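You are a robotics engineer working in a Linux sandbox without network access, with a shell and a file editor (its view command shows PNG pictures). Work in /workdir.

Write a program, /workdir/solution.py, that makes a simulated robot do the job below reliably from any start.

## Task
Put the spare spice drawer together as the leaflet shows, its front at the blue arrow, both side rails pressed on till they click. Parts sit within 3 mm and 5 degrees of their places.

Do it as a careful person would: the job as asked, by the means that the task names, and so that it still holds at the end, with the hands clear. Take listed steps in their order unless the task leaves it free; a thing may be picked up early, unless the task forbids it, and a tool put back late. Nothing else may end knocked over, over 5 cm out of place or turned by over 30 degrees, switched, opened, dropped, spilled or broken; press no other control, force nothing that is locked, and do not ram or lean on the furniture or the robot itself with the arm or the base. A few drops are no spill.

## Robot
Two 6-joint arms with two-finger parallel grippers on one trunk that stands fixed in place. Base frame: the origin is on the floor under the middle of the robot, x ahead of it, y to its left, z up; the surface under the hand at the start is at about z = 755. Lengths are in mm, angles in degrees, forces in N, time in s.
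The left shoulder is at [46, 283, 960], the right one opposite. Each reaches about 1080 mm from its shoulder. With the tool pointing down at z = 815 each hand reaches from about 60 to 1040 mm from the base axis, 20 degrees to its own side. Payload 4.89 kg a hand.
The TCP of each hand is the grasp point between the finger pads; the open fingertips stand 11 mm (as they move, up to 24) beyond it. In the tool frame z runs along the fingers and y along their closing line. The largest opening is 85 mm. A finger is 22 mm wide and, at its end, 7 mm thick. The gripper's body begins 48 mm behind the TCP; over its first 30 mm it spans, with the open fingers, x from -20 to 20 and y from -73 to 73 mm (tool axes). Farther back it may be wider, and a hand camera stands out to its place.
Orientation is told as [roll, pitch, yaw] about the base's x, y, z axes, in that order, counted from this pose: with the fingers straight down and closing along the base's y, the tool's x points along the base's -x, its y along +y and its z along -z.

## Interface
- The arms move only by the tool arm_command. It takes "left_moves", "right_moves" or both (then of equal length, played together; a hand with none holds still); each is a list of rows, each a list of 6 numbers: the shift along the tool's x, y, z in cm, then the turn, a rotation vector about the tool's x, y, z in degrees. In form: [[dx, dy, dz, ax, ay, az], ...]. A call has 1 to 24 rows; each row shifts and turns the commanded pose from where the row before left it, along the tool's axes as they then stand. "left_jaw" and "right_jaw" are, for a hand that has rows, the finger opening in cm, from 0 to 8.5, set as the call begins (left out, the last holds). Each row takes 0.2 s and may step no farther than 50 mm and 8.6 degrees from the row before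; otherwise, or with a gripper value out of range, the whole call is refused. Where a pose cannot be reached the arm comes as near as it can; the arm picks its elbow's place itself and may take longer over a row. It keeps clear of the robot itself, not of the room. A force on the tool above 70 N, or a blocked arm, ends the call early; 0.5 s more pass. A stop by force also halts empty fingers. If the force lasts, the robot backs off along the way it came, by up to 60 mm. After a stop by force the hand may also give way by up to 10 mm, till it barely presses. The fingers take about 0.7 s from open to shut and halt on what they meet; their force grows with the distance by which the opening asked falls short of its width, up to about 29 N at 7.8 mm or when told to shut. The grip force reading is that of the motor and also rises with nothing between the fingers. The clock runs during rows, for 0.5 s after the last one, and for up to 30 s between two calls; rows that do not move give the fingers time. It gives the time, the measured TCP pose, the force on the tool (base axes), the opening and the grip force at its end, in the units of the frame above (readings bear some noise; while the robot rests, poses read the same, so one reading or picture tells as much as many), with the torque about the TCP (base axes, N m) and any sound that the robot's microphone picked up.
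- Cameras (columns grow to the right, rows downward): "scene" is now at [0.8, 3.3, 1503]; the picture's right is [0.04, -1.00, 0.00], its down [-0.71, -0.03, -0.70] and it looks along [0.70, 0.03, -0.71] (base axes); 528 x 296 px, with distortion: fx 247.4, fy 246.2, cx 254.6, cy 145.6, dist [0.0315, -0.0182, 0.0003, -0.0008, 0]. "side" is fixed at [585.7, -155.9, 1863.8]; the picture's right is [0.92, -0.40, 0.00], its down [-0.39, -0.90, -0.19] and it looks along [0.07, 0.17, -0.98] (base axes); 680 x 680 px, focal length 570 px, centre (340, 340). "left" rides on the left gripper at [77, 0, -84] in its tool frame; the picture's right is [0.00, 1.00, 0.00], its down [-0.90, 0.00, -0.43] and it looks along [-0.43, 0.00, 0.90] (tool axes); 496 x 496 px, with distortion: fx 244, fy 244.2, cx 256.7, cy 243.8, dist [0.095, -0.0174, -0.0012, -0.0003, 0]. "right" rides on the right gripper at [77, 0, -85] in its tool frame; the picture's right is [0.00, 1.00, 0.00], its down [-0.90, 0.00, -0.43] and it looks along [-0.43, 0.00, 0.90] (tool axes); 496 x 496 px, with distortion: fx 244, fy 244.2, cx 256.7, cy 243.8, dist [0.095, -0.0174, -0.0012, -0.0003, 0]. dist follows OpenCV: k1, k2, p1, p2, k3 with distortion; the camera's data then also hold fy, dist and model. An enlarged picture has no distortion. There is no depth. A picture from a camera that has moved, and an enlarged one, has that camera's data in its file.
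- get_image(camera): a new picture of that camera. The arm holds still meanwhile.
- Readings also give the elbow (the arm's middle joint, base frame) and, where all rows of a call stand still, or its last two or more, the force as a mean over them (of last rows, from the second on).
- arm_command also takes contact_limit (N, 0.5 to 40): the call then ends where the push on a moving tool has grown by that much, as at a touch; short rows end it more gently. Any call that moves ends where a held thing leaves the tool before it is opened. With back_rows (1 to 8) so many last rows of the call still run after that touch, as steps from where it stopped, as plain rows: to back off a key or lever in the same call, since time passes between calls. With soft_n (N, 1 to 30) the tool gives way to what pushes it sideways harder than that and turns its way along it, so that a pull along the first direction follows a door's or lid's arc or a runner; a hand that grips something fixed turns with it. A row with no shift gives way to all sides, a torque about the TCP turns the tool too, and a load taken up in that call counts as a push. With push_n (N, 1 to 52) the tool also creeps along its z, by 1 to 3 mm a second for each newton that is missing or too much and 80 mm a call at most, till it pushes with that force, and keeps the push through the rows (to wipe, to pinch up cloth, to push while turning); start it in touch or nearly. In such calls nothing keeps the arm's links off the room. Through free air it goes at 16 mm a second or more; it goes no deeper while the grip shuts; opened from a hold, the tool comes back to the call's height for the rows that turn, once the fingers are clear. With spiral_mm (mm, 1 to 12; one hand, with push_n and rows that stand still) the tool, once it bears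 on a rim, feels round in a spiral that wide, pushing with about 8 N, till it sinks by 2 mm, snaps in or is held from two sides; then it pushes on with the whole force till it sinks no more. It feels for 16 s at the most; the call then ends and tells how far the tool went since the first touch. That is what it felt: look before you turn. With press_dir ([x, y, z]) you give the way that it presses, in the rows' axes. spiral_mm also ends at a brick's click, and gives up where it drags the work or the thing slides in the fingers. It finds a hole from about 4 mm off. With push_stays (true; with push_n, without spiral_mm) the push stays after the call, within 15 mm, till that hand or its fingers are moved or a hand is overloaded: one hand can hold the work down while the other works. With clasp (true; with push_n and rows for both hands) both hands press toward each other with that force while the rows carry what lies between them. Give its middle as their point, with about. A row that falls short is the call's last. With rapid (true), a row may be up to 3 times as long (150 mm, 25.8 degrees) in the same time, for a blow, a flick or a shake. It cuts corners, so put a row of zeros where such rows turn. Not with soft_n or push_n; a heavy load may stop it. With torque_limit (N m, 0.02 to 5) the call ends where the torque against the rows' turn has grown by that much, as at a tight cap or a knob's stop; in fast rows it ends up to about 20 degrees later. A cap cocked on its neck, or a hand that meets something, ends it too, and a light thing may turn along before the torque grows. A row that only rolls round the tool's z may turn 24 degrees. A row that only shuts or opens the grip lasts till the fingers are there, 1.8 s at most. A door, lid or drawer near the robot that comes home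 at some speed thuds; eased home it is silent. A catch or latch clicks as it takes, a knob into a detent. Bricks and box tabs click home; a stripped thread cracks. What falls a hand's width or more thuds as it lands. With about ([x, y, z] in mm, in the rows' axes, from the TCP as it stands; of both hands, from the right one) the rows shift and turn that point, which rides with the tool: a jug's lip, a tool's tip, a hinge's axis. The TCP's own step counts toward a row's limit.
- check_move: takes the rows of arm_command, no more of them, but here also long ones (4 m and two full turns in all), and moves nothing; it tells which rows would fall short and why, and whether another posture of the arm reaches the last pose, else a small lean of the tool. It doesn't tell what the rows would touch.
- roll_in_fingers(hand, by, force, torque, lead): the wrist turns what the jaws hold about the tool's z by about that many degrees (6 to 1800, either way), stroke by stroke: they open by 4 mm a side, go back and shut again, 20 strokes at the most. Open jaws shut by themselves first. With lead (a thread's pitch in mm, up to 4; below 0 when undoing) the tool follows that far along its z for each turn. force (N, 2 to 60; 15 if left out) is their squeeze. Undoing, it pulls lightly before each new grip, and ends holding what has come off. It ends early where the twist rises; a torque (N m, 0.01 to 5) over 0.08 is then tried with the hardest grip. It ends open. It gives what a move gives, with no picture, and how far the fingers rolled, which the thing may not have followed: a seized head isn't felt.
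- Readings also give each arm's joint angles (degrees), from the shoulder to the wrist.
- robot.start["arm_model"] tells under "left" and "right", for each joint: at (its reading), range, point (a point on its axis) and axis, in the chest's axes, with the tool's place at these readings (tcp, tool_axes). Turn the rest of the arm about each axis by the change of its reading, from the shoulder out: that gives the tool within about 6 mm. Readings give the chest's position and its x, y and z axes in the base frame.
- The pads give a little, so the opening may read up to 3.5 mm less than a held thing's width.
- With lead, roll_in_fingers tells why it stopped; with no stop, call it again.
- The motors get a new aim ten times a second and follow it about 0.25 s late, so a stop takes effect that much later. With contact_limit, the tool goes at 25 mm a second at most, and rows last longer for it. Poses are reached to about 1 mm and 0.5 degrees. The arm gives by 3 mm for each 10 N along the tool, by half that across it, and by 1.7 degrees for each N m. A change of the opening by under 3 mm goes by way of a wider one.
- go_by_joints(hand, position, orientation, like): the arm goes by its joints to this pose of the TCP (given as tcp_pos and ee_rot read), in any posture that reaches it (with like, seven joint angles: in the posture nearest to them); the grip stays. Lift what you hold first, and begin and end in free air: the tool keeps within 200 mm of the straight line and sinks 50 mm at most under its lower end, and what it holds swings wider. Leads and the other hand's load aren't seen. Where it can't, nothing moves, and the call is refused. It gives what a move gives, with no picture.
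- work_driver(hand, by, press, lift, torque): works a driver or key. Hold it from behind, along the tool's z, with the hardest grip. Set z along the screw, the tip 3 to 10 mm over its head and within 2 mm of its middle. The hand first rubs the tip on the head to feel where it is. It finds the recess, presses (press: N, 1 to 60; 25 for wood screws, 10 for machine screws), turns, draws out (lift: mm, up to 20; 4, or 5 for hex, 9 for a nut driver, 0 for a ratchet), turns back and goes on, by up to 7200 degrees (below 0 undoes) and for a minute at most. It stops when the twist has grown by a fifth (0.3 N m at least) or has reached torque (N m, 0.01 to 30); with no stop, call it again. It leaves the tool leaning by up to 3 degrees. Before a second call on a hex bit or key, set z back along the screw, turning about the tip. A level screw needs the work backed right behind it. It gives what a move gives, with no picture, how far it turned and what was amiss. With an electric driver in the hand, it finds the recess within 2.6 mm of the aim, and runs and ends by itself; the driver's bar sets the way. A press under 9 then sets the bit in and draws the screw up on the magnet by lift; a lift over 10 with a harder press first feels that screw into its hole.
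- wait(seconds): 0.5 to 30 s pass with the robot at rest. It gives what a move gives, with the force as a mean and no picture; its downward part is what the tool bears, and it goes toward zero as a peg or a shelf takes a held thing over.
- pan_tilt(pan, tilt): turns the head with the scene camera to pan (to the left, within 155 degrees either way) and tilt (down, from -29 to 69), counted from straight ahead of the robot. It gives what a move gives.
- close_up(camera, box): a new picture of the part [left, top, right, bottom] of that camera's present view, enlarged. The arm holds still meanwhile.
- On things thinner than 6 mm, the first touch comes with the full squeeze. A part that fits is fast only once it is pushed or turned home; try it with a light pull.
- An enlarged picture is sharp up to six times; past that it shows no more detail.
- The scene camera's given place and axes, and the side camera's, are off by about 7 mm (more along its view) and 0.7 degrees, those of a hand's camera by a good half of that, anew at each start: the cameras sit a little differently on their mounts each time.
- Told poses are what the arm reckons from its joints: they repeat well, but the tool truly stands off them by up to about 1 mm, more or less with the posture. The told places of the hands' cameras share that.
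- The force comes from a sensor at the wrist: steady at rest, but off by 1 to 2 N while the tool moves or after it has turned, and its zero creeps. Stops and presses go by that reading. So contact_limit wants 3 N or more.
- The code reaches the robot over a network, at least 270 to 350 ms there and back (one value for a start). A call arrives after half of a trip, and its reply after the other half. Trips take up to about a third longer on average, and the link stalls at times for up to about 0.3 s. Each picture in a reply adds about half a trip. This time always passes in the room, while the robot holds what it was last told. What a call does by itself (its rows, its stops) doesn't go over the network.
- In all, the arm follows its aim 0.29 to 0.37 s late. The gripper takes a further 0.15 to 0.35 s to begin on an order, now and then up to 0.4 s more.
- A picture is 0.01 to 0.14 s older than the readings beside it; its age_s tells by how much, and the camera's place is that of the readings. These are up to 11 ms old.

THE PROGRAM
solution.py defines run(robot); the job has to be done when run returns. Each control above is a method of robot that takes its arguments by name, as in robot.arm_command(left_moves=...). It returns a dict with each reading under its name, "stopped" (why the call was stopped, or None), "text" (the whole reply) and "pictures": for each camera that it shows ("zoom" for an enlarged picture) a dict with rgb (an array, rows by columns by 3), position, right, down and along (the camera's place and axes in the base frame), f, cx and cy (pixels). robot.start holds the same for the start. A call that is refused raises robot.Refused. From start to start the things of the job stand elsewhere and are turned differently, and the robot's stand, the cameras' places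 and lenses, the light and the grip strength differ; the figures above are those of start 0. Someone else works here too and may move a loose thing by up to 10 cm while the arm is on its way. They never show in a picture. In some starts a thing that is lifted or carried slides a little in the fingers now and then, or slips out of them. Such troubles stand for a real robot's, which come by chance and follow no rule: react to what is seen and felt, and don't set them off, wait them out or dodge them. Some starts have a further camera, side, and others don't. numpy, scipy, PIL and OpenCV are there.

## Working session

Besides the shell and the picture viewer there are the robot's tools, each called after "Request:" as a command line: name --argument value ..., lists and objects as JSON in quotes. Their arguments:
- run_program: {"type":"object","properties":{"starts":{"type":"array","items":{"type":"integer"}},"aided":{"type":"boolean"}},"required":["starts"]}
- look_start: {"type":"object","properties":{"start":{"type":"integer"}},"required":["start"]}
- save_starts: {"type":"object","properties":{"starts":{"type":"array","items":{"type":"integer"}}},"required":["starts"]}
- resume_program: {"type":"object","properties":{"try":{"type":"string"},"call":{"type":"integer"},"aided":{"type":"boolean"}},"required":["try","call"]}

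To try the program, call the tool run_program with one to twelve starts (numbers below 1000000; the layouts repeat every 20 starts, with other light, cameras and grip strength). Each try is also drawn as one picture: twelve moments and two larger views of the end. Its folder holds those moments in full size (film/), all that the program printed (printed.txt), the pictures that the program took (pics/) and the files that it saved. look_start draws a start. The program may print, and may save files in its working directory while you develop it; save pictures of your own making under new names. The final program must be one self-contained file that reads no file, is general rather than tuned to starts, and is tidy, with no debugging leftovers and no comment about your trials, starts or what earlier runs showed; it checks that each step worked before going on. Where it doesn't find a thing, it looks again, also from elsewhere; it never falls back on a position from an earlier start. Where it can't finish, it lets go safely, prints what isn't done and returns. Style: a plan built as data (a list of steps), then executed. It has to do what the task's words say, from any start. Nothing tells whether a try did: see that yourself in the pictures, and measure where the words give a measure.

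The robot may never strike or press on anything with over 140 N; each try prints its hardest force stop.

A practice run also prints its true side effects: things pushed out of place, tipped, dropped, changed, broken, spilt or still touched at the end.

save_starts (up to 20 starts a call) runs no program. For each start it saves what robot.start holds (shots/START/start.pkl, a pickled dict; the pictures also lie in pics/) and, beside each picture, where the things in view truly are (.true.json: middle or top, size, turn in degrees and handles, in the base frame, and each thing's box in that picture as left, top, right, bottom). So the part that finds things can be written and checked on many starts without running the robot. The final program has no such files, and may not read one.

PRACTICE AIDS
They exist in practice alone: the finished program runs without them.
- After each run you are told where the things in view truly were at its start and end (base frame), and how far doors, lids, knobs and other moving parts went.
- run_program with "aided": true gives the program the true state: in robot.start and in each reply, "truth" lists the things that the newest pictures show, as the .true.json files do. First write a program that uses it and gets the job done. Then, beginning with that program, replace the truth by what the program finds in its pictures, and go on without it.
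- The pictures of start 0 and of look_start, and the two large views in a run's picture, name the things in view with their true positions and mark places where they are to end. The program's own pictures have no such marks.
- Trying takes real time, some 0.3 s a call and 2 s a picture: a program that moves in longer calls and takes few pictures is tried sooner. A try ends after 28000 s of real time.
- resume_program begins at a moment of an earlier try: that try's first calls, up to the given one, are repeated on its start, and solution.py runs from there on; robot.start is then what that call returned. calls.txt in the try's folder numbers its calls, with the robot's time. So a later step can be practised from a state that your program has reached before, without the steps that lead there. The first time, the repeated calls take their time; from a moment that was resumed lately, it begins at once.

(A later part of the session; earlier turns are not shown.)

```bash
cd /workdir && ls && wc -l src/*.py old/src_v1/*.py && cat build.py
```

```text
build.py
devlib.py
ed.py
explib.py
lg.sh
m1.py
m2.py
m3.py
mont.py
old
pics
replay.py
rp
runs
shots
show_truth.py
solution.py
src
start0
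t1.py
v
   283 src/a_geom.py
   101 src/b_models.py
   340 src/c_vision.py
   171 src/d_robot.py
    86 src/e_parts.py
   137 src/f_place.py
   251 src/g_see.py
    62 src/z_dev.py
   263 old/src_v1/a_geom.py
   101 old/src_v1/b_models.py
   332 old/src_v1/c_vision.py
   173 old/src_v1/d_robot.py
   420 old/src_v1/e_job.py
    62 old/src_v1/z_dev.py
  2782 total
"""python3 build.py [final]: concatenates src/*.py; 'final' strips note(...) calls and the harness."""
import sys,glob,ast
final='final' in sys.argv
s=''.join(open(f).read() for f in sorted(glob.glob('/workdir/src/*.py')) if not(final and 'z_dev' in f))
if final:
    lines=s.split('\n');drop=set()
    for n in ast.walk(ast.parse(s)):
        if isinstance(n,ast.Expr) and isinstance(n.value,ast.Call) and getattr(n.value.func,'id','')=='note': drop|=set(range(n.lineno-1,n.end_lineno))
    s='\n'.join(l for i,l in enumerate(lines) if i not in drop)
ast.parse(s)
open('/workdir/solution.py','w').write(s);print(len(s.split('\n')),'lines')
```

```bash
cd /workdir && cat src/a_geom.py src/b_models.py
```

```text
"""Assembles the spice drawer: back, front, dividers, side rails, handle and label clip.

Every part has a small solid model.  The models are matched to the edges in the pictures of the
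head and hand cameras, first to find the parts and then to line each held part up with its seat.
Lengths are in mm, angles in degrees, poses are 4x4 matrices in the robot's base frame.
"""
import itertools
import re
from collections import namedtuple
from functools import cached_property, lru_cache

import cv2
import numpy as np
from scipy.spatial import cKDTree
from scipy.spatial.transform import Rotation

# ---------------------------------------------------------------------------------- poses


def pose(x=0.0, y=0.0, z=0.0, roll=0.0, pitch=0.0, yaw=0.0):
    T = np.eye(4)
    T[:3, :3] = Rotation.from_euler("xyz", [roll, pitch, yaw], degrees=True).as_matrix()
    T[:3, 3] = x, y, z
    return T


def from_twist(twist):
    """Pose(s) from a shift and a rotation vector."""
    twist = np.asarray(twist, float)
    T = np.zeros(twist.shape[:-1] + (4, 4))
    T[..., :3, :3] = Rotation.from_rotvec(twist[..., 3:], degrees=True).as_matrix()
    T[..., :3, 3] = twist[..., :3]
    T[..., 3, 3] = 1
    return T


def to_twist(T):
    return np.r_[T[:3, 3], Rotation.from_matrix(T[:3, :3]).as_rotvec(degrees=True)]


inv = np.linalg.inv
norm = np.linalg.norm


def apply(T, points):
    return np.asarray(points) @ T[:3, :3].T + T[:3, 3]


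def unit(v):
    return v / (norm(v, axis=-1, keepdims=True) + 1e-12)


def angle_between(a, b):
    return np.degrees(np.arccos(np.clip(a @ b, -1, 1)))


def shifted(T, shift):
    T = T.copy()
    T[:3, 3] += shift
    return T


def axes_pose(position, z, x):
    """The pose with that z axis and an x axis as near to x as can be."""
    T = np.eye(4)
    z = unit(z)
    x = unit(x - z * (x @ z))
    T[:3] = np.array([x, np.cross(z, x), z, position]).T
    return T


def gap(A, B):
    """Distance and angle between two poses."""
    twist = to_twist(inv(A) @ B)
    return norm(twist[:3]), norm(twist[3:])


class Frame:
    """A pose that rides on another one.  Its anchor, if any, is the value told by the robot."""

    def __init__(self, local, parent=None, anchor=None):
        self.local, self.parent, self.anchor = local, parent, anchor

    @property
    def world(self):
        return self.local if self.parent is None else self.parent.world @ self.local

    def chain(self):
        return [self] + (self.parent.chain() if self.parent else [])

    def put(self, world, parent=None):
        self.local = world if parent is None else inv(parent.world) @ world
        self.parent = parent


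# ---------------------------------------------------------------------------------- solid models

Box = namedtuple("Box", "x y z colour")
Rod = namedtuple("Rod", "start end radius colour")
Edge = namedtuple("Edge", "points tangents normals radii")
SAMPLE_STEP = 3.0
SIDES = (-1, 1)
X, Y, Z = np.eye(3)


def line(a, b, normals=np.zeros(3), radius=0.0):
    """A straight edge between faces with these normals, or one side of a rod of that radius."""
    a, b = np.array(a, float), np.array(b, float)
    count = max(2, int(round(norm(b - a) / SAMPLE_STEP)))
    t = (np.arange(count)[:, None] + 0.7) / (count + 0.4)
    return Edge(a + t * (b - a), np.tile(unit(b - a), (count, 1)),
                np.broadcast_to(normals, (count, 2, 3)), np.full(count, radius))


def circle(centre, axis, radius, count=12):
    u = unit(np.cross(axis, [0.48, 0.6, 0.64]))
    t = np.linspace(0, 2 * np.pi, count, endpoint=False)[:, None]
    out = np.cos(t) * u + np.sin(t) * np.cross(axis, u)
    return Edge(centre + radius * out, np.cross(axis, out), np.stack([out, 0 * out + axis], 1), np.zeros(count))


def spread_over(count, most):
    """At most so many evenly spread indices."""
    return np.linspace(0, count - 1, min(count, most)).astype(int)


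class Shape:
    """A union of boxes and rods, with marks (holes, print) as further edges."""

    def __init__(self, boxes=(), rods=(), marks=()):
        self.boxes, self.marks = list(boxes), list(marks)
        self.rods = [Rod(np.array(r.start, float), np.array(r.end, float), *r[2:]) for r in rods]
        spans = np.sort(np.array([b[:3] for b in self.boxes], float).reshape(-1, 3, 2))
        self.low, self.high = spans[..., 0], spans[..., 1]

    @cached_property
    def corners(self):
        """Points that span the shape."""
        points = [list(itertools.product(*b[:3])) for b in self.boxes]
        points += [circle(end, unit(r.end - r.start), r.radius, 8).points for r in self.rods for end in r[:2]]
        return np.vstack(points)

    @cached_property
    def bounds(self):
        return np.array([self.corners.min(0), self.corners.max(0)])

    @cached_property
    def edges(self):
        """Samples of all that can show as an edge, and the number of each sample's edge."""
        edges = self._box_edges() + self.marks
        for start, end, radius, _ in self.rods:
            axis = unit(end - start)
            edges += [circle(start, -axis, radius), circle(end, axis, radius)]
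            edges += [line(start, end, radius=radius * s) for s in SIDES]
        numbers = np.repeat(np.arange(len(edges)), [len(e.points) for e in edges])
        return Edge(*map(np.concatenate, zip(*edges))), numbers

    def _box_edges(self):
        """The boxes' edges, but for stretches that are buried or lie flush in a face."""
        edges = []
        colours = np.array([b.colour for b in self.boxes] + [""])
        for low, high in zip(self.low, self.high):
            for axis, i, j in itertools.product(range(3), (0, 1), (0, 1)):
                u, v, w = np.roll(np.eye(3), -axis, axis=0)
                start = low + (i * v + j * w) * (high - low)
                edge = line(start, start + u * (high - low), [SIDES[i] * v, SIDES[j] * w])
                around = edge.points[:, None, None] + 0.1 * np.array([v + w, v - w, w - v, -v - w])[:, None]
                inside = ((around > self.low) & (around < self.high)).all(-1)
                fill = colours[np.where(inside.any(-1), inside.argmax(-1), -1)]
                keep = np.array([(f == "").sum() % 2 == 1 or len(set(f)) > 2 for f in fill])
                edges.append(Edge(*(field[keep] for field in edge)))
        return edges

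    @cached_property
    def skin(self):
        """Points spread over the surface, with their normals and colours."""
        rng = np.random.default_rng(0)
        samples = []
        for low, high, box in zip(self.low, self.high, self.boxes):
            for axis, side in itertools.product(range(3), (0, 1)):
                places = rng.uniform(0.1, 0.9, (int(np.prod(np.delete(high - low, axis)) / 40), 3))
                places[:, axis] = side
                points, normal = low + places * (high - low), SIDES[side] * np.eye(3)[axis]
                samples += [(p, normal, box.colour) for p in points[self.distance(points + 0.1 * normal) > 0]]
        for start, end, _, colour in self.rods:
            samples += [(p, np.zeros(3), colour) for p in line(start, end).points]
        return [np.array(field) for field in zip(*samples)]

    @cached_property
    def spheres(self):
        """Centres and radii of spheres that fill the shape."""
        spheres = []
        for low, high in zip(self.low, self.high):
            radius = min(high - low) / 2
            counts = np.ceil((high - low - 2 * radius) / max(1.3 * radius, 7)).astype(int) + 1
            grid = [np.linspace(a + radius, b - radius, n) for a, b, n in zip(low, high, counts)]
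            spheres += [(*p, radius) for p in itertools.product(*grid)]
            spheres += [(*p, 0) for p in itertools.product(*zip(low, high))]
        for start, end, radius, _ in self.rods:
            length = norm(end - start)
            if length < radius:
                spheres += [(*p, 0) for p in circle((start + end) / 2, unit(end - start), radius).points]
                continue
            inset = unit(end - start) * min(radius, length / 2)
            spheres += [(*p, radius) for p in np.linspace(start + inset, end - inset, int(length / radius))]
        spheres = np.array(spheres)
        return spheres[:, :3], spheres[:, 3]

    def outline(self, eye):
        """Points, tangents and edge numbers of the edges that face eye."""
        edge, numbers = self.edges
        sight = eye - edge.points
        facing = (edge.normals * sight[:, None]).sum(2).max(1) >= 0
        points = edge.points + unit(np.cross(sight, edge.tangents)) * edge.radii[:, None]
        return points[facing], edge.tangents[facing], numbers[facing]

    def distance(self, points):
        """From each point to the surface; below zero inside."""
        out = np.maximum(self.low - points[:, None], points[:, None] - self.high)
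        nearest = (norm(out.clip(min=0), axis=2) + out.max(2).clip(max=0)).min(1, initial=np.inf)
        for start, end, radius, _ in self.rods:
            axis = unit(end - start)
            along = (points - start) @ axis
            out = np.c_[norm(points - start - np.outer(along, axis), axis=1) - radius,
                        np.maximum(-along, along - norm(end - start))]
            nearest = np.minimum(nearest, norm(out.clip(min=0), axis=1) + out.max(1).clip(max=0))
        return nearest

    def cast(self, eye, rays, grow):
        """How far along each ray from eye it first meets the shape, grown by so much."""
        rays = rays + 1e-9
        first = np.full(len(rays), np.inf)
        inverse = np.ascontiguousarray(1 / rays.T)
        for low, high in zip(self.low, self.high):
            a, b = (low - grow - eye)[:, None] * inverse, (high + grow - eye)[:, None] * inverse
            enter, leave = np.minimum(a, b).max(0), np.maximum(a, b).min(0)
            first = np.where((enter > 0) & (enter < np.minimum(leave, first)), enter, first)
        for start, end, radius, _ in self.rods:
            axis, off = unit(end - start), eye - start
            rise = rays @ axis + 1e-9
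            a, b = (-grow - off @ axis) / rise, (norm(end - start) + grow - off @ axis) / rise
            flat, off = rays - np.outer(rise, axis), off - axis * (off @ axis)
            square = np.einsum("ij,ij->i", flat, flat) + 1e-9
            middle = -(flat @ off) / square
            half = np.sqrt((middle ** 2 - (off @ off - (radius + grow) ** 2) / square).clip(min=0))
            enter, leave = np.maximum(np.minimum(a, b), middle - half), np.minimum(np.maximum(a, b), middle + half)
            first = np.where((enter > 0) & (enter < np.minimum(leave, first)), enter, first)
        return first


class Body(Frame):
    """A shape at a pose; the pose is None while the thing has not been found."""

    def __init__(self, name, shape, local=None, parent=None):
        super().__init__(local, parent)
        self.name, self.shape, self.last_seen = name, shape, None

    def lose(self, near):
        self.local, self.parent, self.last_seen = None, None, near

    @property
    def corners(self):
        return apply(self.world, self.shape.corners)

    @property
    def middle(self):
        return apply(self.world, self.shape.bounds.mean(0))

    def cast(self, eye, rays, grow):
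        T = self.world
        return self.shape.cast(apply(inv(T), eye), rays @ T[:3, :3], grow)

    def gaps(self, centres, radii):
        """The gaps to these spheres; lower bounds of them where they are wide."""
        local = apply(inv(self.world), centres)
        low, high = self.shape.bounds
        gaps = norm(np.maximum(low - local, local - high).clip(min=0), axis=1) - radii
        near = gaps < 60
        if near.any():
            gaps[near] = self.shape.distance(local[near]) - radii[near]
        return gaps


def even(half):
    return -half, half


def base_shape():
    """The base: x runs from its front to its back, z is up.  The parts' axes follow suit."""
    boxes = [Box(even(100), even(98), (0, 8), "white")]
    for s in SIDES:
        boxes += [Box(even(100), (98 * s, 110 * s), (0, 58), "dark"),
                  Box((-94, 100), (110 * s, 117 * s), (20.5, 39), "metal")]
        for x, half in ((-90, 4.5), (-43, 3), (0, 3), (43, 3), (90, 4.5)):
            boxes += [Box((x + t * half, x + t * (half + 4)), (93 * s, 98 * s), (8, 54), "dark") for t in SIDES]
    return Shape(boxes, marks=[circle(np.array([60 * t, 104 * s, 58]), Z, 3.5) for s in SIDES for t in SIDES])


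def back_shape():
    ribs = [Box((-9, -4), (3 * s, 7 * s), (0, 46), "white") for s in SIDES]
    return Shape([Box(even(4), even(97.5), (0, 58), "white")] + ribs)


def front_shape():
    face = (-27, -11)
    boxes = [Box(even(4), even(97.5), (0, 48), "dark"), Box((-11, -4), even(88), (0, 48), "black"),
             Box(face, even(25), (-7, 80), "white")]
    for s in SIDES:
        boxes.append(Box((4, 9), (3 * s, 7 * s), (0, 46), "dark"))
        boxes += [Box(face, (a * s, b * s), (-7, top), "white")
                  for a, b, top in ((25, 59.5, 84), (59.5, 68.5, 62), (68.5, 122, 84))]
    return Shape(boxes)


def lengthwise_shape():
    stops = [-85.5, -46, -40, -3, 3, 40, 46, 85.5]
    return Shape([Box(even(2.5), stops[i:i + 2], (0, 22.5 if i % 2 else 46), "blue") for i in range(7)])


def cross_shape():
    halves = [Box(even(2.5), (3 * s, 97.5 * s), (0, 46), "yellow") for s in SIDES]
    return Shape([Box(even(2.5), even(3), (23.5, 46), "yellow")] + halves)


def rail_shape():
    rods = [Rod((0, -84.5, 0), (0, 84.5, 0), 6, "metal")]
    for s in SIDES:
        rods += [Rod((0, 60 * s, top), (0, 60 * s, foot), radius, "metal")
                 for top, foot, radius in ((0, -20, 5.2), (-19, -28.7, 3))]
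    return Shape(rods=rods)


def handle_shape():
    rods = [Rod((0, -84.5, 0), (0, 84.5, 0), 6, "metal")]
    for s in SIDES:
        rods += [Rod((start, 64 * s, 0), (end, 64 * s, 0), radius, "metal")
                 for start, end, radius in ((0, 27, 5), (26, 28, 9), (27, 49, 4), (48, 50, 9))]
    return Shape(rods=rods)


def clip_shape():
    legs = [Box((8.5 * s, 11.5 * s), even(23), (0, 18), "red") for s in SIDES]
    labels = [Box((11.5 * s, 11.7 * s), even(20), (4, 16.5), "label") for s in SIDES]
    return Shape([Box(even(11.5), even(23), (18, 22), "red")] + labels + legs)


def panel_rack_shape():
    return Shape([Box(even(135), even(75), (0, 14), "wood")])


def fittings_rack_shape():
    return Shape([Box((-135, -39), even(85), (0, 17), "wood"), Box((-39, 135), even(85), (0, 13), "wood"),
                  Box((22.3, 38.3), even(85), (13, 47), "wood")])


def leaflet_shape():
    rows = [line((0, -201, z), (0, 201, z), -X) for z in (5.5, 93, 181, 268)]
    columns = [line((0, 100.5 * i, 93), (0, 100.5 * i, 268), -X) for i in range(-2, 3)]
    return Shape([Box((0, 2), even(210), (0, 300), "white")], marks=rows + columns)


def fingertip(opening):
    """How far the fingertips stand beyond the TCP at that opening."""
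    return np.sqrt(57.5 ** 2 - (opening / 2 - 5.65) ** 2) - 33


@lru_cache(maxsize=None)
def gripper_shape(opening):
    half, tip = opening / 2, fingertip(opening)
    boxes = [Box(even(19), even(38), (-100, -48), "dark")]
    rods = [Rod((0, 0, -90), (0, 0, -200), 39, "dark")]
    for s in SIDES:
        boxes += [Box(even(11), (half * s, (half + 7) * s), (tip - 37.5, tip), "dark"),
                  Box(even(7.5), ((half + 7) * s, (half + 14) * s), (tip - 42, tip - 5), "dark"),
                  Box(even(13.5), ((half + 2) * s, (half + 31) * s), (tip - 57, tip - 40), "dark")]
        for t in SIDES:
            rods += [Rod((13 * t, 13 * s, -77), (13 * t, (half + 7.5) * s, tip - 37), 7, "dark"),
                     Rod((7 * t, 60 * s, tip - 100), (7 * t, (half + 25.5) * s, tip - 46), 8, "dark")]
    return Shape(boxes, rods)


CAMERA_HOUSING = Shape([Box((64, 98), even(16), (-112, -80), "dark"), Box((36, 70), even(8), (-120, -100), "dark")])
```

```bash
cd /workdir && cat src/c_vision.py
```

```text
# ---------------------------------------------------------------------------------- pictures

# Ranges of log(R/G), log(G/B) and log(G), all counted from the colour of the table.
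COLOURS = {
    "yellow": ((0.08, 0.62), (0.6, 9), (-9, 9)),
    "blue": ((-9, -0.13), (-9, -0.04), (-2.6, 9)),
    "red": ((0.42, 9), (-0.25, 0.25), (-9, 9)),
    "wood": ((0.1, 0.42), (0.19, 0.58), (-9, 9)),
    "dark": (even(0.13), even(0.15), (-9, -0.6)),
    "black": (even(0.15), even(0.17), (-9, -0.6)),
    "white": (even(0.13), even(0.17), (-0.75, 9)),
    "label": (even(0.25), even(0.3), (-9, 9)),
    "metal": (even(0.13), even(0.19), (-9, 9)),
}
EDGE_FLOOR = 3.0    # an edge counts from so many times the picture's grain
DIRECTIONS = 8      # bins for the direction of edges


def told_pose(picture):
    """The camera's pose as the robot reckons it."""
    T = np.eye(4)
    axes = np.array([picture["right"], picture["down"], picture["along"]], float).T
    T[:3, :3] = Rotation.from_matrix(axes).as_matrix()
    T[:3, 3] = picture["position"]
    return T


class View:
    """An enlarged picture, with the camera's pose and the robot's bodies (blinds) at that time."""

    def __init__(self, picture, camera, blinds):
        self.camera, self.blinds, self.stand = camera, blinds, camera.stand
        self.offset = inv(self.stand.anchor) @ told_pose(picture)
        self.f = float(picture["f"])
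        self.centre = np.array([picture["cx"], picture["cy"]], float) - 0.5
        self.rgb = np.asarray(picture["rgb"], np.float32)
        self.size = np.array(self.rgb.shape[1::-1])
        tone = cv2.GaussianBlur(np.sqrt(self.rgb + 10), (0, 0), 0.6)
        self.slopes = [cv2.Scharr(tone, cv2.CV_32F, *d) / 32 for d in ((1, 0), (0, 1))]
        self.grain = max(float(np.median(norm(self.slopes[0], axis=2))), 0.02)

    @property
    def world(self):
        return self.stand.world @ self.offset @ self.camera.mount.local

    @property
    def eye(self):
        return self.world[:3, 3]

    def project(self, points):
        """Pixels and depths of points."""
        local = apply(inv(self.world), points)
        depth = local[..., 2].clip(min=1e-3)
        return self.centre + self.f * local[..., :2] / depth[..., None], depth

    def rays(self, pixels):
        """Rays of unit depth through pixels."""
        flat = (np.atleast_2d(pixels) - self.centre) / self.f
        return np.c_[flat, np.ones(len(flat))] @ self.world[:3, :3].T

    def frames(self, pixels):
        return ((pixels > 3) & (pixels < self.size - 4)).all(-1)

    def sees(self, points, scene, own=None):
        """Which of the points are in the picture and not hidden."""
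        seen = self.frames(self.project(points)[0])
        eye = self.eye
        for body in list(scene) + self.blinds:
            grow = -0.1 if body is own else 1.5 if body in self.blinds else 0.2
            seen[seen] = body.cast(eye, points[seen] - eye, grow) > 1
        return seen

    def tones_at(self, points):
        column, row = np.rint(self.project(points)[0]).astype(int).clip(0, self.size - 1).T
        return self.tones[row, column]

    @cached_property
    def tones(self):
        red, green, blue = np.moveaxis(np.log(cv2.GaussianBlur(self.rgb, (0, 0), 0.7) + 4), 2, 0)
        return np.dstack([red - green, green - blue, green])

    def is_colour(self, colour, tones):
        low, high = np.array(COLOURS[colour]).T + self.camera.white
        return ((tones > low) & (tones < high)).all(-1)

    @cached_property
    def edge_maps(self):
        """For each direction, where the picture has an edge."""
        strongest = (self.slopes[0] ** 2 + self.slopes[1] ** 2).argmax(2)[..., None]
        dx, dy = (np.take_along_axis(s, strongest, 2)[..., 0] * (20 / self.grain) for s in self.slopes)
        edges = cv2.Canny(dx.astype(np.int16), dy.astype(np.int16), 45, 90, L2gradient=True) > 0
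        direction = np.arctan2(dy, dx) / np.pi * DIRECTIONS
        return [edges & (abs((direction - k + DIRECTIONS / 2) % DIRECTIONS - DIRECTIONS / 2) < 0.9)
                for k in range(DIRECTIONS)]

    def edges_near(self, pixels, normals, reach):
        """Offsets along the normals, and strengths, of the clearest edges within reach."""
        steps = np.arange(-reach - 1, reach + 2)
        tangents = normals[:, ::-1] * [1, -1]
        slope = 0
        for aside in (-1.5, 0, 1.5):
            at = ((pixels + aside * tangents)[:, None] + steps[:, None] * normals[:, None]).astype(np.float32)
            for axis in (0, 1):
                slope = slope + cv2.remap(self.slopes[axis], at, None, cv2.INTER_CUBIC) * normals[:, axis, None, None]
        strength = norm(slope, axis=2) / 3
        before, peak, after = strength[:, :-2], strength[:, 1:-1], strength[:, 2:]
        offsets = steps[1:-1] + 0.5 * (after - before) / (2 * peak - before - after).clip(min=1e-6)
        peak = np.where((peak > before) & (peak >= after), peak, 0) / self.grain
        best = np.argsort(-peak, axis=1)[:, :4]
        return np.take_along_axis(offsets, best, 1), np.take_along_axis(peak, best, 1)


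# ---------------------------------------------------------------------------------- fine matching


class Trace:
    """The visible outline of one body in one view, with the picture's edges next to it."""

    def __init__(self, view, body, scene, reach):
        self.view, self.body = view, body
        T = body.world
        local, tangents, numbers = body.shape.outline(apply(inv(T), view.eye))
        pixels, depth = view.project(apply(T, local))
        heading = view.project(apply(T, local + tangents))[0] - pixels
        keep = view.sees(apply(T, local), scene, body) & (norm(heading, axis=1) * depth / view.f > 0.2)
        self.count = int(keep.sum())
        self.local, self.pixels, numbers = local[keep], pixels[keep], numbers[keep]
        self.normals = unit(heading[keep])[:, ::-1] * [1, -1]
        self.scale = depth[keep] / view.f
        if self.count and reach:
            span = int(np.clip(reach / np.median(self.scale), 3, 60))
            self.offsets, strength = view.edges_near(self.pixels, self.normals, span)
            self.clear = (strength / EDGE_FLOOR - 1).clip(min=0)
            self.weight = (np.bincount(numbers)[numbers] ** -0.5 * np.where(self._crowded(numbers), 0.1, 1)
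                           / (0.3 ** 2 + (0.5 * self.scale) ** 2))

    def _crowded(self, numbers):
        """Samples whose edge blurs into a neighbouring one."""
        radius = max(3.0, 0.7 * SAMPLE_STEP / np.median(self.scale))
        i, j = cKDTree(self.pixels).query_pairs(radius, output_type="ndarray").T
        apart = abs(((self.pixels[i] - self.pixels[j]) * self.normals[i]).sum(1))
        parallel = abs((self.normals[i] * self.normals[j]).sum(1)) > 0.95
        close = (numbers[i] != numbers[j]) & parallel & (apart > 0.4) & (apart < 2.8)
        crowded = np.zeros(self.count, bool)
        crowded[i[close]] = crowded[j[close]] = True
        return crowded

    def misfit(self, slack):
        """Per sample: the way to its likeliest edge in mm, and the trust in that edge."""
        moved = self.view.project(apply(self.body.world, self.local))[0] - self.pixels
        way = (self.offsets - (moved * self.normals).sum(1)[:, None]) * self.scale[:, None]
        near = np.exp(-0.5 * (way / np.hypot(slack, 0.5 * self.scale)[:, None]) ** 2)
        best = (near * np.sqrt(self.clear)).argmax(1)
        rows = np.arange(self.count)
        trust = near[rows, best] * self.clear[rows, best].clip(max=1)
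        return np.where(trust > 0, way[rows, best], 0), trust

    def leverage(self, free):
        """How the samples move across their edges (mm) with the twists of the free frames."""
        camera = self.view.world
        points = apply(self.body.world, self.local)
        flat = (self.pixels - self.view.centre) / self.view.f
        across = np.c_[self.normals, -(self.normals * flat).sum(1)] @ camera[:3, :3].T
        movers = [(frame, frame.world, 1) for frame in self.body.chain()]
        movers += [(self.view.stand, self.view.stand.world, -1), (self.view.camera.mount, camera, -1)]
        J = np.zeros((self.count, len(free), 6))
        for frame, T, sign in movers:
            if frame in free:
                turning = np.radians(np.cross(points - T[:3, 3], across))
                J[:, free.index(frame)] += sign * np.c_[across @ T[:3, :3], turning @ T[:3, :3]]
        return J.reshape(self.count, -1)


def traces_of(views, bodies, scene, reach):
    traces = [Trace(view, body, scene, reach) for view in views for body in bodies]
    return [trace for trace in traces if trace.count]


def fit(views, bodies, scene, spreads, slacks=(1.5, 0.7, 0.35)):
    """Adjusts the frames in spreads {frame: six spreads} till the bodies' edges match the views."""
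    free = list(spreads)
    anchors = [f.local if f.anchor is None else f.anchor for f in free]
    stiffness = 1 / np.concatenate([np.asarray(spreads[f], float) for f in free]) ** 2
    for slack in slacks:
        traces = traces_of(views, bodies, scene, 3 * slack)
        for _ in range(5):
            H = np.diag(stiffness)
            g = -stiffness * np.concatenate([to_twist(inv(a) @ f.local) for a, f in zip(anchors, free)])
            for trace in traces:
                way, trust = trace.misfit(slack)
                J = trace.leverage(free)
                weighted = J.T * (trust * trace.weight)
                H += weighted @ J
                g += weighted @ way
            for frame, twist in zip(free, np.linalg.solve(H, g).reshape(-1, 6)):
                frame.local = frame.local @ from_twist(twist)


Match = namedtuple("Match", "share weakest")


def with_riders(body, scene):
    return [body] + [other for other in scene if body in other.chain()[1:]]


def match(views, body, scene):
    """The share of the body's edges that the views bear out: in all, and in the weakest direction."""
    found, expected = np.zeros((6, 6)), 1e-3 * np.eye(6)
    matched, total = 0.0, 10.0
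    for trace in traces_of(views, with_riders(body, scene), scene, 1.5):
        trust = trace.misfit(0.5)[1]
        J = trace.leverage([body])
        found += J.T * (trust * trace.weight) @ J
        expected += J.T * trace.weight @ J
        matched, total = matched + trust @ trace.weight, total + trace.weight.sum()
    return Match(matched / total, np.linalg.eigvals(np.linalg.solve(expected, found)).real.min())


# ---------------------------------------------------------------------------------- searching


class Probes:
    """A few edge and surface samples of a body and of what rides on it, in the body's frame."""

    def __init__(self, root, group, most):
        edges, skins = [], []
        for body in group:
            T = inv(root.world) @ body.world
            edge, R = body.shape.edges[0], T[:3, :3]
            points, normals, colours = body.shape.skin
            edges.append((apply(T, edge.points), edge.tangents @ R.T, edge.normals @ R.T, edge.radii))
            skins.append((apply(T, points), normals @ R.T, colours))
        self.edge = Edge(*(f[spread_over(len(f), most)] for f in map(np.concatenate, zip(*edges))))
        self.points, self.normals, self.colours = (f[spread_over(len(f), most // 2)]
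                                                   for f in map(np.concatenate, zip(*skins)))


class Clues:
    """What one view says about where a body is, given all other things in it."""

    def __init__(self, view, probes, others, near):
        self.view, self.probes = view, probes
        self.scale = norm(near - view.eye) / view.f
        columns, rows = np.meshgrid(*(np.arange(2, n + 4, 4) for n in view.size))
        rays = view.rays(np.c_[columns.ravel(), rows.ravel()])
        self.depth = np.min([b.cast(view.eye, rays, 0) for b in others + view.blinds], 0).reshape(rows.shape)
        explained = np.zeros(view.size[::-1], np.uint8)
        for trace in traces_of([view], others, others, 0):
            half = trace.normals[:, ::-1] * [1, -1] * SAMPLE_STEP / 2 / trace.scale[:, None]
            strokes = np.rint(np.stack([trace.pixels - half, trace.pixels + half], 1)).astype(np.int32)
            cv2.polylines(explained, strokes, False, 1, 2)
        self.to_edge = [cv2.distanceTransform(explained | ~edges, cv2.DIST_L2, 3) for edges in view.edge_maps]
        names, self.colour_index = np.unique(probes.colours, return_inverse=True)
        self.masks = [view.is_colour(name, view.tones).astype(np.float32) for name in names]
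        self.maps = {}

    def _maps(self, slack):
        if slack not in self.maps:
            blur = max(1.0, slack / self.scale)
            near = [np.exp(-0.5 * (d / blur) ** 2) for d in self.to_edge]
            wide, narrow = (2 * int(4 * blur) + 1,) * 2, (2 * int(blur) + 1,) * 2
            self.maps = {slack: (np.array([n - 0.7 * cv2.blur(n, wide) for n in near]) - 0.15,
                                 np.array([cv2.blur(m, narrow) for m in self.masks]) - 0.5)}
        return self.maps[slack]

    def _mean(self, maps, layers, points, facing, slack):
        pixels = self.view.centre + self.view.f * points[..., :2] / points[..., 2:].clip(min=1)
        column, row = np.moveaxis((pixels + 0.5).astype(np.int32).clip(0, self.view.size - 1), 2, 0)
        seen = facing & self.view.frames(pixels) & (points[..., 2] < self.depth[row // 4, column // 4] + 4 + slack)
        return (maps[layers, row, column] * seen).sum(1) / (facing.sum(1) + 1)

    def rate(self, poses, slack):
        """How well the body's edges and colours would agree with the picture at these poses."""
        edge_maps, colour_maps = self._maps(slack)
        probes, edge = self.probes, self.probes.edge
        T = inv(self.view.world) @ poses
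        turn, shift = T[:, :3, :3].transpose(0, 2, 1), T[:, None, :3, 3]
        eye = -(shift @ T[:, :3, :3])[:, 0]

        def faces(points, normals):
            return eye @ normals.T >= (points * normals).sum(1)

        points = edge.points @ turn + shift
        across = unit(np.cross(points, edge.tangents @ turn))
        direction = np.rint(np.arctan2(across[..., 1], across[..., 0]) / np.pi * DIRECTIONS).astype(int) % DIRECTIONS
        facing = faces(edge.points, edge.normals[:, 0]) | faces(edge.points, edge.normals[:, 1])
        return (self._mean(edge_maps, direction, points + across * edge.radii[:, None], facing, slack)
                + 0.7 * self._mean(colour_maps, self.colour_index, probes.points @ turn + shift,
                                   faces(probes.points, probes.normals), slack))


def best_apart(poses, scores, points, apart, most):
    """Indices of the best poses that put the points at least so far from each other's."""
    order = np.argsort(-scores)[:40 * most]
    places = (points @ poses[order, :3, :3].transpose(0, 2, 1) + poses[order, None, :3, 3]).reshape(len(order), -1)
    chosen, left = [], np.arange(len(order))
    while len(left) and len(chosen) < most:
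        chosen.append(left[0])
        left = left[norm(places[left] - places[left[0]], axis=1) > apart * np.sqrt(len(points))]
    return order[chosen]


def search(body, views, scene, guesses, slack, freedom, breadth=12):
    """Improves guessed poses, coarse to fine, by random steps; gives the best few."""
    rng = np.random.default_rng(0)
    group = with_riders(body, scene)
    probes = Probes(body, group, 150 if len(group) == 1 else 300)
    clues = [Clues(v, probes, [b for b in scene if b not in group], guesses[:, :3, 3].mean(0)) for v in views]
    points = probes.edge.points
    middle = pose(*points.mean(0))
    if not freedom[3]:
        middle[:3, :3] = guesses[0, :3, :3].T
    extent = (points @ middle[:3, :3]).var(0)
    arms = np.sqrt(extent.sum() - extent)
    stride = np.r_[1, 1, 1, np.degrees(1 / arms.clip(min=20))] * freedom
    poses = guesses
    while True:
        for _ in range(2):
            scores = np.concatenate([np.mean([c.rate(batch, slack) for c in clues], 0)
                                     for batch in np.array_split(poses, len(poses) // 1000 + 1)])
            best = poses[best_apart(poses, scores, points[::15], 1.2 * slack, breadth)]
            steps = rng.normal(size=(30 * len(best), 6)) * stride * slack * rng.uniform(0.2, 1, (30 * len(best), 1))
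            poses = np.r_[best, np.repeat(best, 30, 0) @ middle @ from_twist(steps) @ inv(middle)]
        if slack < 1.3:
            return best
        slack, breadth = slack * 0.55, max(12, breadth // 2)


def grid_poses(xs, ys, yaws, rest):
    """All poses at these places and turns, for a thing that rests on the table as in rest."""
    x, y, yaw = (g.ravel() for g in np.meshgrid(xs, ys, yaws))
    return from_twist(np.c_[x, y, 0 * x, 0 * x, 0 * x, yaw]) @ rest


def poses_around(T, spread, count):
    """The pose T and random ones around it."""
    rng = np.random.default_rng(0)
    return T @ from_twist(rng.normal(size=(count, 6)) * spread * np.linspace(0, 1, count)[:, None] ** 0.3)
```

```bash
cd /workdir && cat src/d_robot.py src/e_parts.py
```

```text
# ---------------------------------------------------------------------------------- the robot

TOOL_DOWN = np.diag([-1.0, 1.0, -1.0, 1.0])
STAND_SPREAD = (0.6, 0.6, 0.6, 0.05, 0.05, 0.05)    # how far a told pose may be off
PLAY = np.array([0.7, 0.7, 0.7, 0.3, 0.3, 0.3])     # how far a told pose may lie from the commanded one


class Trouble(Exception):
    """A step did not go as planned."""


def straight(start, end, step=25.0):
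    """Poses on the straight way from start to end."""
    twist = to_twist(inv(start) @ end)
    count = int(max(1, np.ceil(norm(twist[:3]) / step), np.ceil(norm(twist[3:]) / 7)))
    return list(start @ from_twist(np.outer(np.arange(1, count + 1) / count, twist)))


class Camera:
    def __init__(self, robot, name, stand, spread):
        self.robot, self.name, self.stand, self.spread = robot, name, stand, spread
        self.lens = robot.start["pictures"][name]
        self.offset = inv(stand.anchor) @ told_pose(self.lens)
        self.mount = Frame(np.eye(4), anchor=np.eye(4))
        self.white = np.zeros(3)

    def shoot(self, points, blinds, margin=15):
        """An enlarged picture of the points and their surroundings; None if they are out of view."""
        lens, size = self.lens, np.array(self.lens["rgb"].shape[1::-1])
        local = apply(inv(self.stand.world @ self.offset @ self.mount.local), points)
        depth = local[:, 2:].clip(min=20)
        flat = (local[:, :2] / depth).clip(-1.3, 1.3)
        square = (flat ** 2).sum(1, keepdims=True)
        k1, k2 = lens.get("dist", (0, 0))[:2]
        pixels = [lens["cx"], lens["cy"]] + lens["f"] * flat * (1 + k1 * square + k2 * square ** 2)
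        pad = margin * lens["f"] / depth
        low, high = (pixels - pad).min(0).clip(0, size), (pixels + pad).max(0).clip(0, size)
        if (high - low).min() < 4:
            return None
        half = size * max(((high - low) / size).max(), 1 / 6) / 2
        middle = ((low + high) / 2).clip(half, size - half)
        box = [int(round(v)) for v in (*(middle - half), *(middle + half))]
        return View(self.robot.close_up(camera=self.name, box=box)["pictures"]["zoom"], self, blinds)


Posture = namedtuple("Posture", "links roll spare")


class Arm:
    """One arm: its kinematics, its bodies and its moves."""

    def __init__(self, robot, name, sounds):
        self.robot, self.name, self.sounds, self.side = robot, name, sounds, 1 if name == "left" else -1
        model = robot.start["arm_model"][name]
        points = np.array(model["point"] + [model["tcp"]], float)
        across = np.array(model["axis"][1], float)
        flat = points - np.outer(points @ across, across)
        self.shoulder = points[0] + robot.start["chest position"]
        self.upper, self.fore = norm(flat[3] - flat[1]), norm(flat[4] - flat[3])
        self.inset = (points[5] - points[0]) @ across
        self.wrist, self.hand = abs(np.array(model["axis"][5:]) @ (points[7] - points[5]))
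        self.held = self.camera = None
        self._read(robot.start)
        self.aim = self.told
        self.camera = Camera(robot, name, self.tool, (3, 3, 4, 0.4, 0.4, 0.4))
        self.rest = pose(450, 520 * self.side, 1060) @ TOOL_DOWN

    def _read(self, reply):
        self.sounds += re.findall("[a-z]+", str(reply.get("heard", "")))
        self.told = pose(*reply[self.name + "_tcp_pos"], *reply[self.name + "_ee_rot"]) @ TOOL_DOWN
        self.width = float(reply[self.name + "_width"])
        self.tool = Frame(self.told, anchor=self.told)
        if self.camera:
            self.camera.stand = self.tool
        if self.held:
            self.held.parent = self.tool

    def _wrist_axes(self, position, z):
        """The wrist's centre, the normal of the arm's plane and the axis of the middle wrist joint."""
        centre = position - self.hand * z
        x, y, _ = centre - self.shoulder
        heading = np.arctan2(y, x) - np.arcsin(np.clip(self.inset / np.hypot(x, y), -1, 1))
        across = np.array([-np.sin(heading), np.cos(heading), 0])
        return centre, across, np.cross(z, across)

    def posture(self, T):
        """The links, the last joint's angle and the reach to spare (below 0: not reached) at T."""
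        z = T[:3, 2]
        centre, across, middle = self._wrist_axes(T[:3, 3], z)
        bend, middle = np.degrees(np.arcsin(min(norm(middle), 1))), unit(middle)
        roll = np.degrees(np.arctan2(np.cross(middle, -T[:3, 0]) @ z, -T[:3, 0] @ middle))
        inner = centre - self.wrist * middle
        outer = inner - self.inset * across
        span, way = norm(outer - self.shoulder), unit(outer - self.shoulder)
        along = min((span ** 2 + self.upper ** 2 - self.fore ** 2) / (2 * span), self.upper)
        elbow = self.shoulder + along * way + np.sqrt(self.upper ** 2 - along ** 2) * np.cross(way, across)
        inward = np.sign(self.inset) * across
        links = [(self.shoulder + 138 * inward, elbow + 138 * inward, 58), (elbow + 205 * inward, elbow - 50 * inward, 60),
                 (elbow, outer, 46), (outer - 58 * inward, inner, 42), (inner - 58 * middle, centre, 42),
                 (centre - 58 * z, centre + 70 * z, 42)]
        spare = min(self.upper + self.fore - 12 - span, span - 250, 4 * (bend - 20), 4 * (170 - abs(roll)))
        return Posture([Rod(*link, "metal") for link in links], roll, spare)

    def bodies(self, T=None, opening=None):
        """The links, the gripper and the camera's housing, as they are or would be."""
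        tool = self.tool if T is None else Frame(T)
        gripper = gripper_shape(int(round(self.width if opening is None else opening)))
        return [Body("links", Shape(rods=self.posture(tool.world).links), np.eye(4)),
                Body("gripper", gripper, np.eye(4), tool), Body("housing", CAMERA_HOUSING, np.eye(4), tool)]

    def swing(self, start, end, step):
        """Poses on the straight way from start to end along which the last joint turns evenly."""
        rolls = self.posture(start).roll, self.posture(end).roll
        angle = angle_between(start[:3, 2], end[:3, 2])
        tip = unit(np.cross(start[:3, 2], end[:3, 2])) * angle
        count = int(max(1, np.ceil(gap(start, end)[0] / step), np.ceil((angle + abs(rolls[1] - rolls[0])) / 7)))
        poses = [start]
        for t in np.arange(1, count + 1) / count:
            position = start[:3, 3] + t * (end[:3, 3] - start[:3, 3])
            z = Rotation.from_rotvec(t * tip, degrees=True).apply(start[:3, 2])
            level = axes_pose(position, z, -self._wrist_axes(position, z)[2])
            poses += straight(poses[-1], level @ pose(yaw=rolls[0] + t * (rolls[1] - rolls[0])), step + 1)
        return poses[1:]

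    def follow(self, poses, jaw=None, pause=2, **options):
        """Moves through the poses and pauses for so many rows; tells why it stopped early, if it did."""
        poses = list(poses) + [poses[-1] if len(poses) else self.aim] * pause
        if jaw is not None:
            options[self.name + "_jaw"] = float(np.clip(jaw, 0, 85)) / 10
        for first in range(0, len(poses), 24):
            chunk, start = poses[first:first + 24], self.aim
            rows = [(to_twist(inv(a) @ b) * [0.1, 0.1, 0.1, 1, 1, 1]).tolist() for a, b in zip([start] + chunk, chunk)]
            reply = self.robot.arm_command(**{self.name + "_moves": rows}, **options)
            self._read(reply)
            distance, angle = gap(chunk[-1], self.told)
            stopped = reply["stopped"] or ("the %s arm fell short" % self.name if distance > 12 or angle > 5 else None)
            self.aim = self.told if stopped else chunk[-1]
            if self.held and self.width < 1:
                back = (start - self.told)[:3, 3]
                self.held.lose(self.held.middle + unit(back) * min(norm(back), 60))
                self.held = None
                raise Trouble("the part has left the %s hand" % self.name)
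            if stopped:
                return stopped
        if pause > 1:
            error = to_twist(inv(self.aim) @ self.told)
            self.aim = self.aim @ from_twist(error - error.clip(-PLAY, PLAY))
        return None

    def move(self, poses, **options):
        """Moves through free air; any early stop is trouble."""
        stopped = self.follow(poses, **options)
        if stopped:
            raise Trouble(stopped)

    def go(self, goal, step=15.0, **options):
        self.move(straight(self.aim, goal, step), **options)

    def feel(self, goal, force):
        """Moves slowly toward goal till it touches with that force; tells how far short it ended."""
        self.follow(straight(self.aim, goal, 4), pause=1, contact_limit=force)
        return gap(self.told, goal)[0]

    def aim_for(self, T):
        """What to command so that the tool truly comes to T, by the latest pictures."""
        return self.told @ inv(self.tool.world) @ T

    def set_jaw(self, opening):
        self.follow([], jaw=opening, pause=4)


# ---------------------------------------------------------------------------------- the parts

# A grip: the tool's pose in the part's frame, the part's width between the pads, and how poor it is.
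Grip = namedtuple("Grip", "tool width cost")
# A kind of part: its model and grips, the middle of its top, the turns that leave it the same, and
# whether it is gripped by a round bar.
Kind = namedtuple("Kind", "shape grips top alike round")
# A part: its rack and place there, what it goes on and where, how far it slides down to get there,
# and whether it clicks.
Item = namedtuple("Item", "name kind rack slot host seat travel clicks", defaults=(False,))
ONE_WAY, END_FOR_END, UPSIDE_DOWN = [pose()], [pose(), pose(yaw=180)], [pose(), pose(roll=180)]
LEANS = (0, -12, 12, -24, 24, -36, 36, -48, 48)


def grips_at(point, approach, closing, width, depth, cost):
    """Grips whose fingertips reach so far past a point of the surface, at every lean about the closing line."""
    grips = []
    for flip, lean in itertools.product(SIDES, LEANS):
        T = axes_pose(point + approach * depth / 2, approach, flip * np.cross(closing, approach)) @ pose(pitch=lean)
        bite = (depth / 2 - 10 * abs(np.sin(np.radians(lean)))) / np.cos(np.radians(lean))
        grips.append(Grip(T @ pose(z=bite - fingertip(width)), width, cost + abs(lean) * 4 / max(depth, 4)))
    return grips


def block_grips(spans, closing, depths, places, cost=0):
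    """Grips across a block: from its ends, and from its long sides at these places along it."""
    middle, size = np.mean(spans, 1), np.ptp(spans, 1)
    grips = []
    for approach, (rank, depth) in itertools.product((X, Y, Z, -X, -Y, -Z), enumerate(depths)):
        if approach @ closing == 0:
            for y in (0,) if approach[1] else sorted({s * place for place in places for s in SIDES}):
                point = middle - approach * size / 2 + Y * y
                grips += grips_at(point, approach, closing, size @ closing, depth, cost + 12 * rank + abs(point[1]) / 2)
    return grips


def divider_grips(half):
    spans = even(2.5), even(half), (0, 46)
    return block_grips(spans, X, (28, 14), (0, 22, 62)) + block_grips(spans, Z, (12, 4.2, 3), (22, 62), 10)


def back_grips():
    spans = even(4), even(97.5), (0, 58)
    return (grips_at(np.array([-2.5, 0, 58]), -Z, X, 13, 32, 0) + block_grips(spans, X, (28, 14), (26, 62))
            + block_grips(spans, Z, (14, 7, 5), (26, 62), 10))


def front_grips():
    return (block_grips(((-27, -11), even(122), (-7, 80)), X, (27, 14), (0, 43, 85))
            + block_grips(((-11, 4), even(88), (0, 48)), Z, (12,), (0, 43, 70), 10))


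def bar_grips():
    return block_grips((even(6), even(84.5), even(6)), X, (22, 16, 11, 9.5), (0, 20, 38))


def clip_grips():
    spans = even(11.5), even(23), (0, 22)
    return (block_grips(spans, X, (18, 10), (0, 12)) + block_grips(spans, Y, (18, 10), (0,), 5)
            + block_grips(spans, Z, (18, 10), (0, 12), 10))


BACK = Kind(back_shape(), back_grips(), (0, 0, 58), ONE_WAY, False)
FRONT = Kind(front_shape(), front_grips(), (-19, 0, 80), ONE_WAY, False)
LENGTHWISE = Kind(lengthwise_shape(), divider_grips(85.5), (0, 0, 46), END_FOR_END, False)
CROSS = Kind(cross_shape(), divider_grips(97.5), (0, 0, 46), END_FOR_END, False)
RAIL = Kind(rail_shape(), bar_grips(), (0, 0, 6), END_FOR_END, True)
HANDLE = Kind(handle_shape(), bar_grips(), (0, 0, 6), UPSIDE_DOWN, True)
CLIP = Kind(clip_shape(), clip_grips(), (0, 0, 22), END_FOR_END, False)

# The parts in the leaflet's order.
ITEMS = [
    Item("back panel", BACK, "panel rack", pose(110.5, 0, 6), "base", pose(90, 0, 8), 50),
    Item("drawer front", FRONT, "fittings rack", pose(115.5, 0, 13), "base", pose(-90.5, 0, 8), 57),
    Item("lengthwise divider", LENGTHWISE, "panel rack", pose(55, 0, 6), "base", pose(0, 0, 8, yaw=90), 58),
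    Item("rear cross divider", CROSS, "panel rack", pose(-110, 0, 6), "base", pose(43, 0, 8), 50),
    Item("middle cross divider", CROSS, "panel rack", pose(-55, 0, 6), "base", pose(0, 0, 8), 50),
    Item("front cross divider", CROSS, "panel rack", pose(0, 0, 6), "base", pose(-43, 0, 8), 50),
    Item("left side rail", RAIL, "fittings rack", pose(-115, 0, 37), "base", pose(0, 104, 78, yaw=90), 9, True),
    Item("right side rail", RAIL, "fittings rack", pose(-65, 0, 37), "base", pose(0, -104, 78, yaw=90), 9, True),
    Item("bar handle", HANDLE, "fittings rack", pose(-7.5, 0, 37, pitch=-4), "drawer front", pose(-57, 0, 65.5), 27),
    Item("label clip", CLIP, None, None, "drawer front", pose(-19, 0, 62), 22),
]
BLUE_ARROW = np.array([-64.0, -48.0, 8.0])      # on the base's floor, next to the front
```

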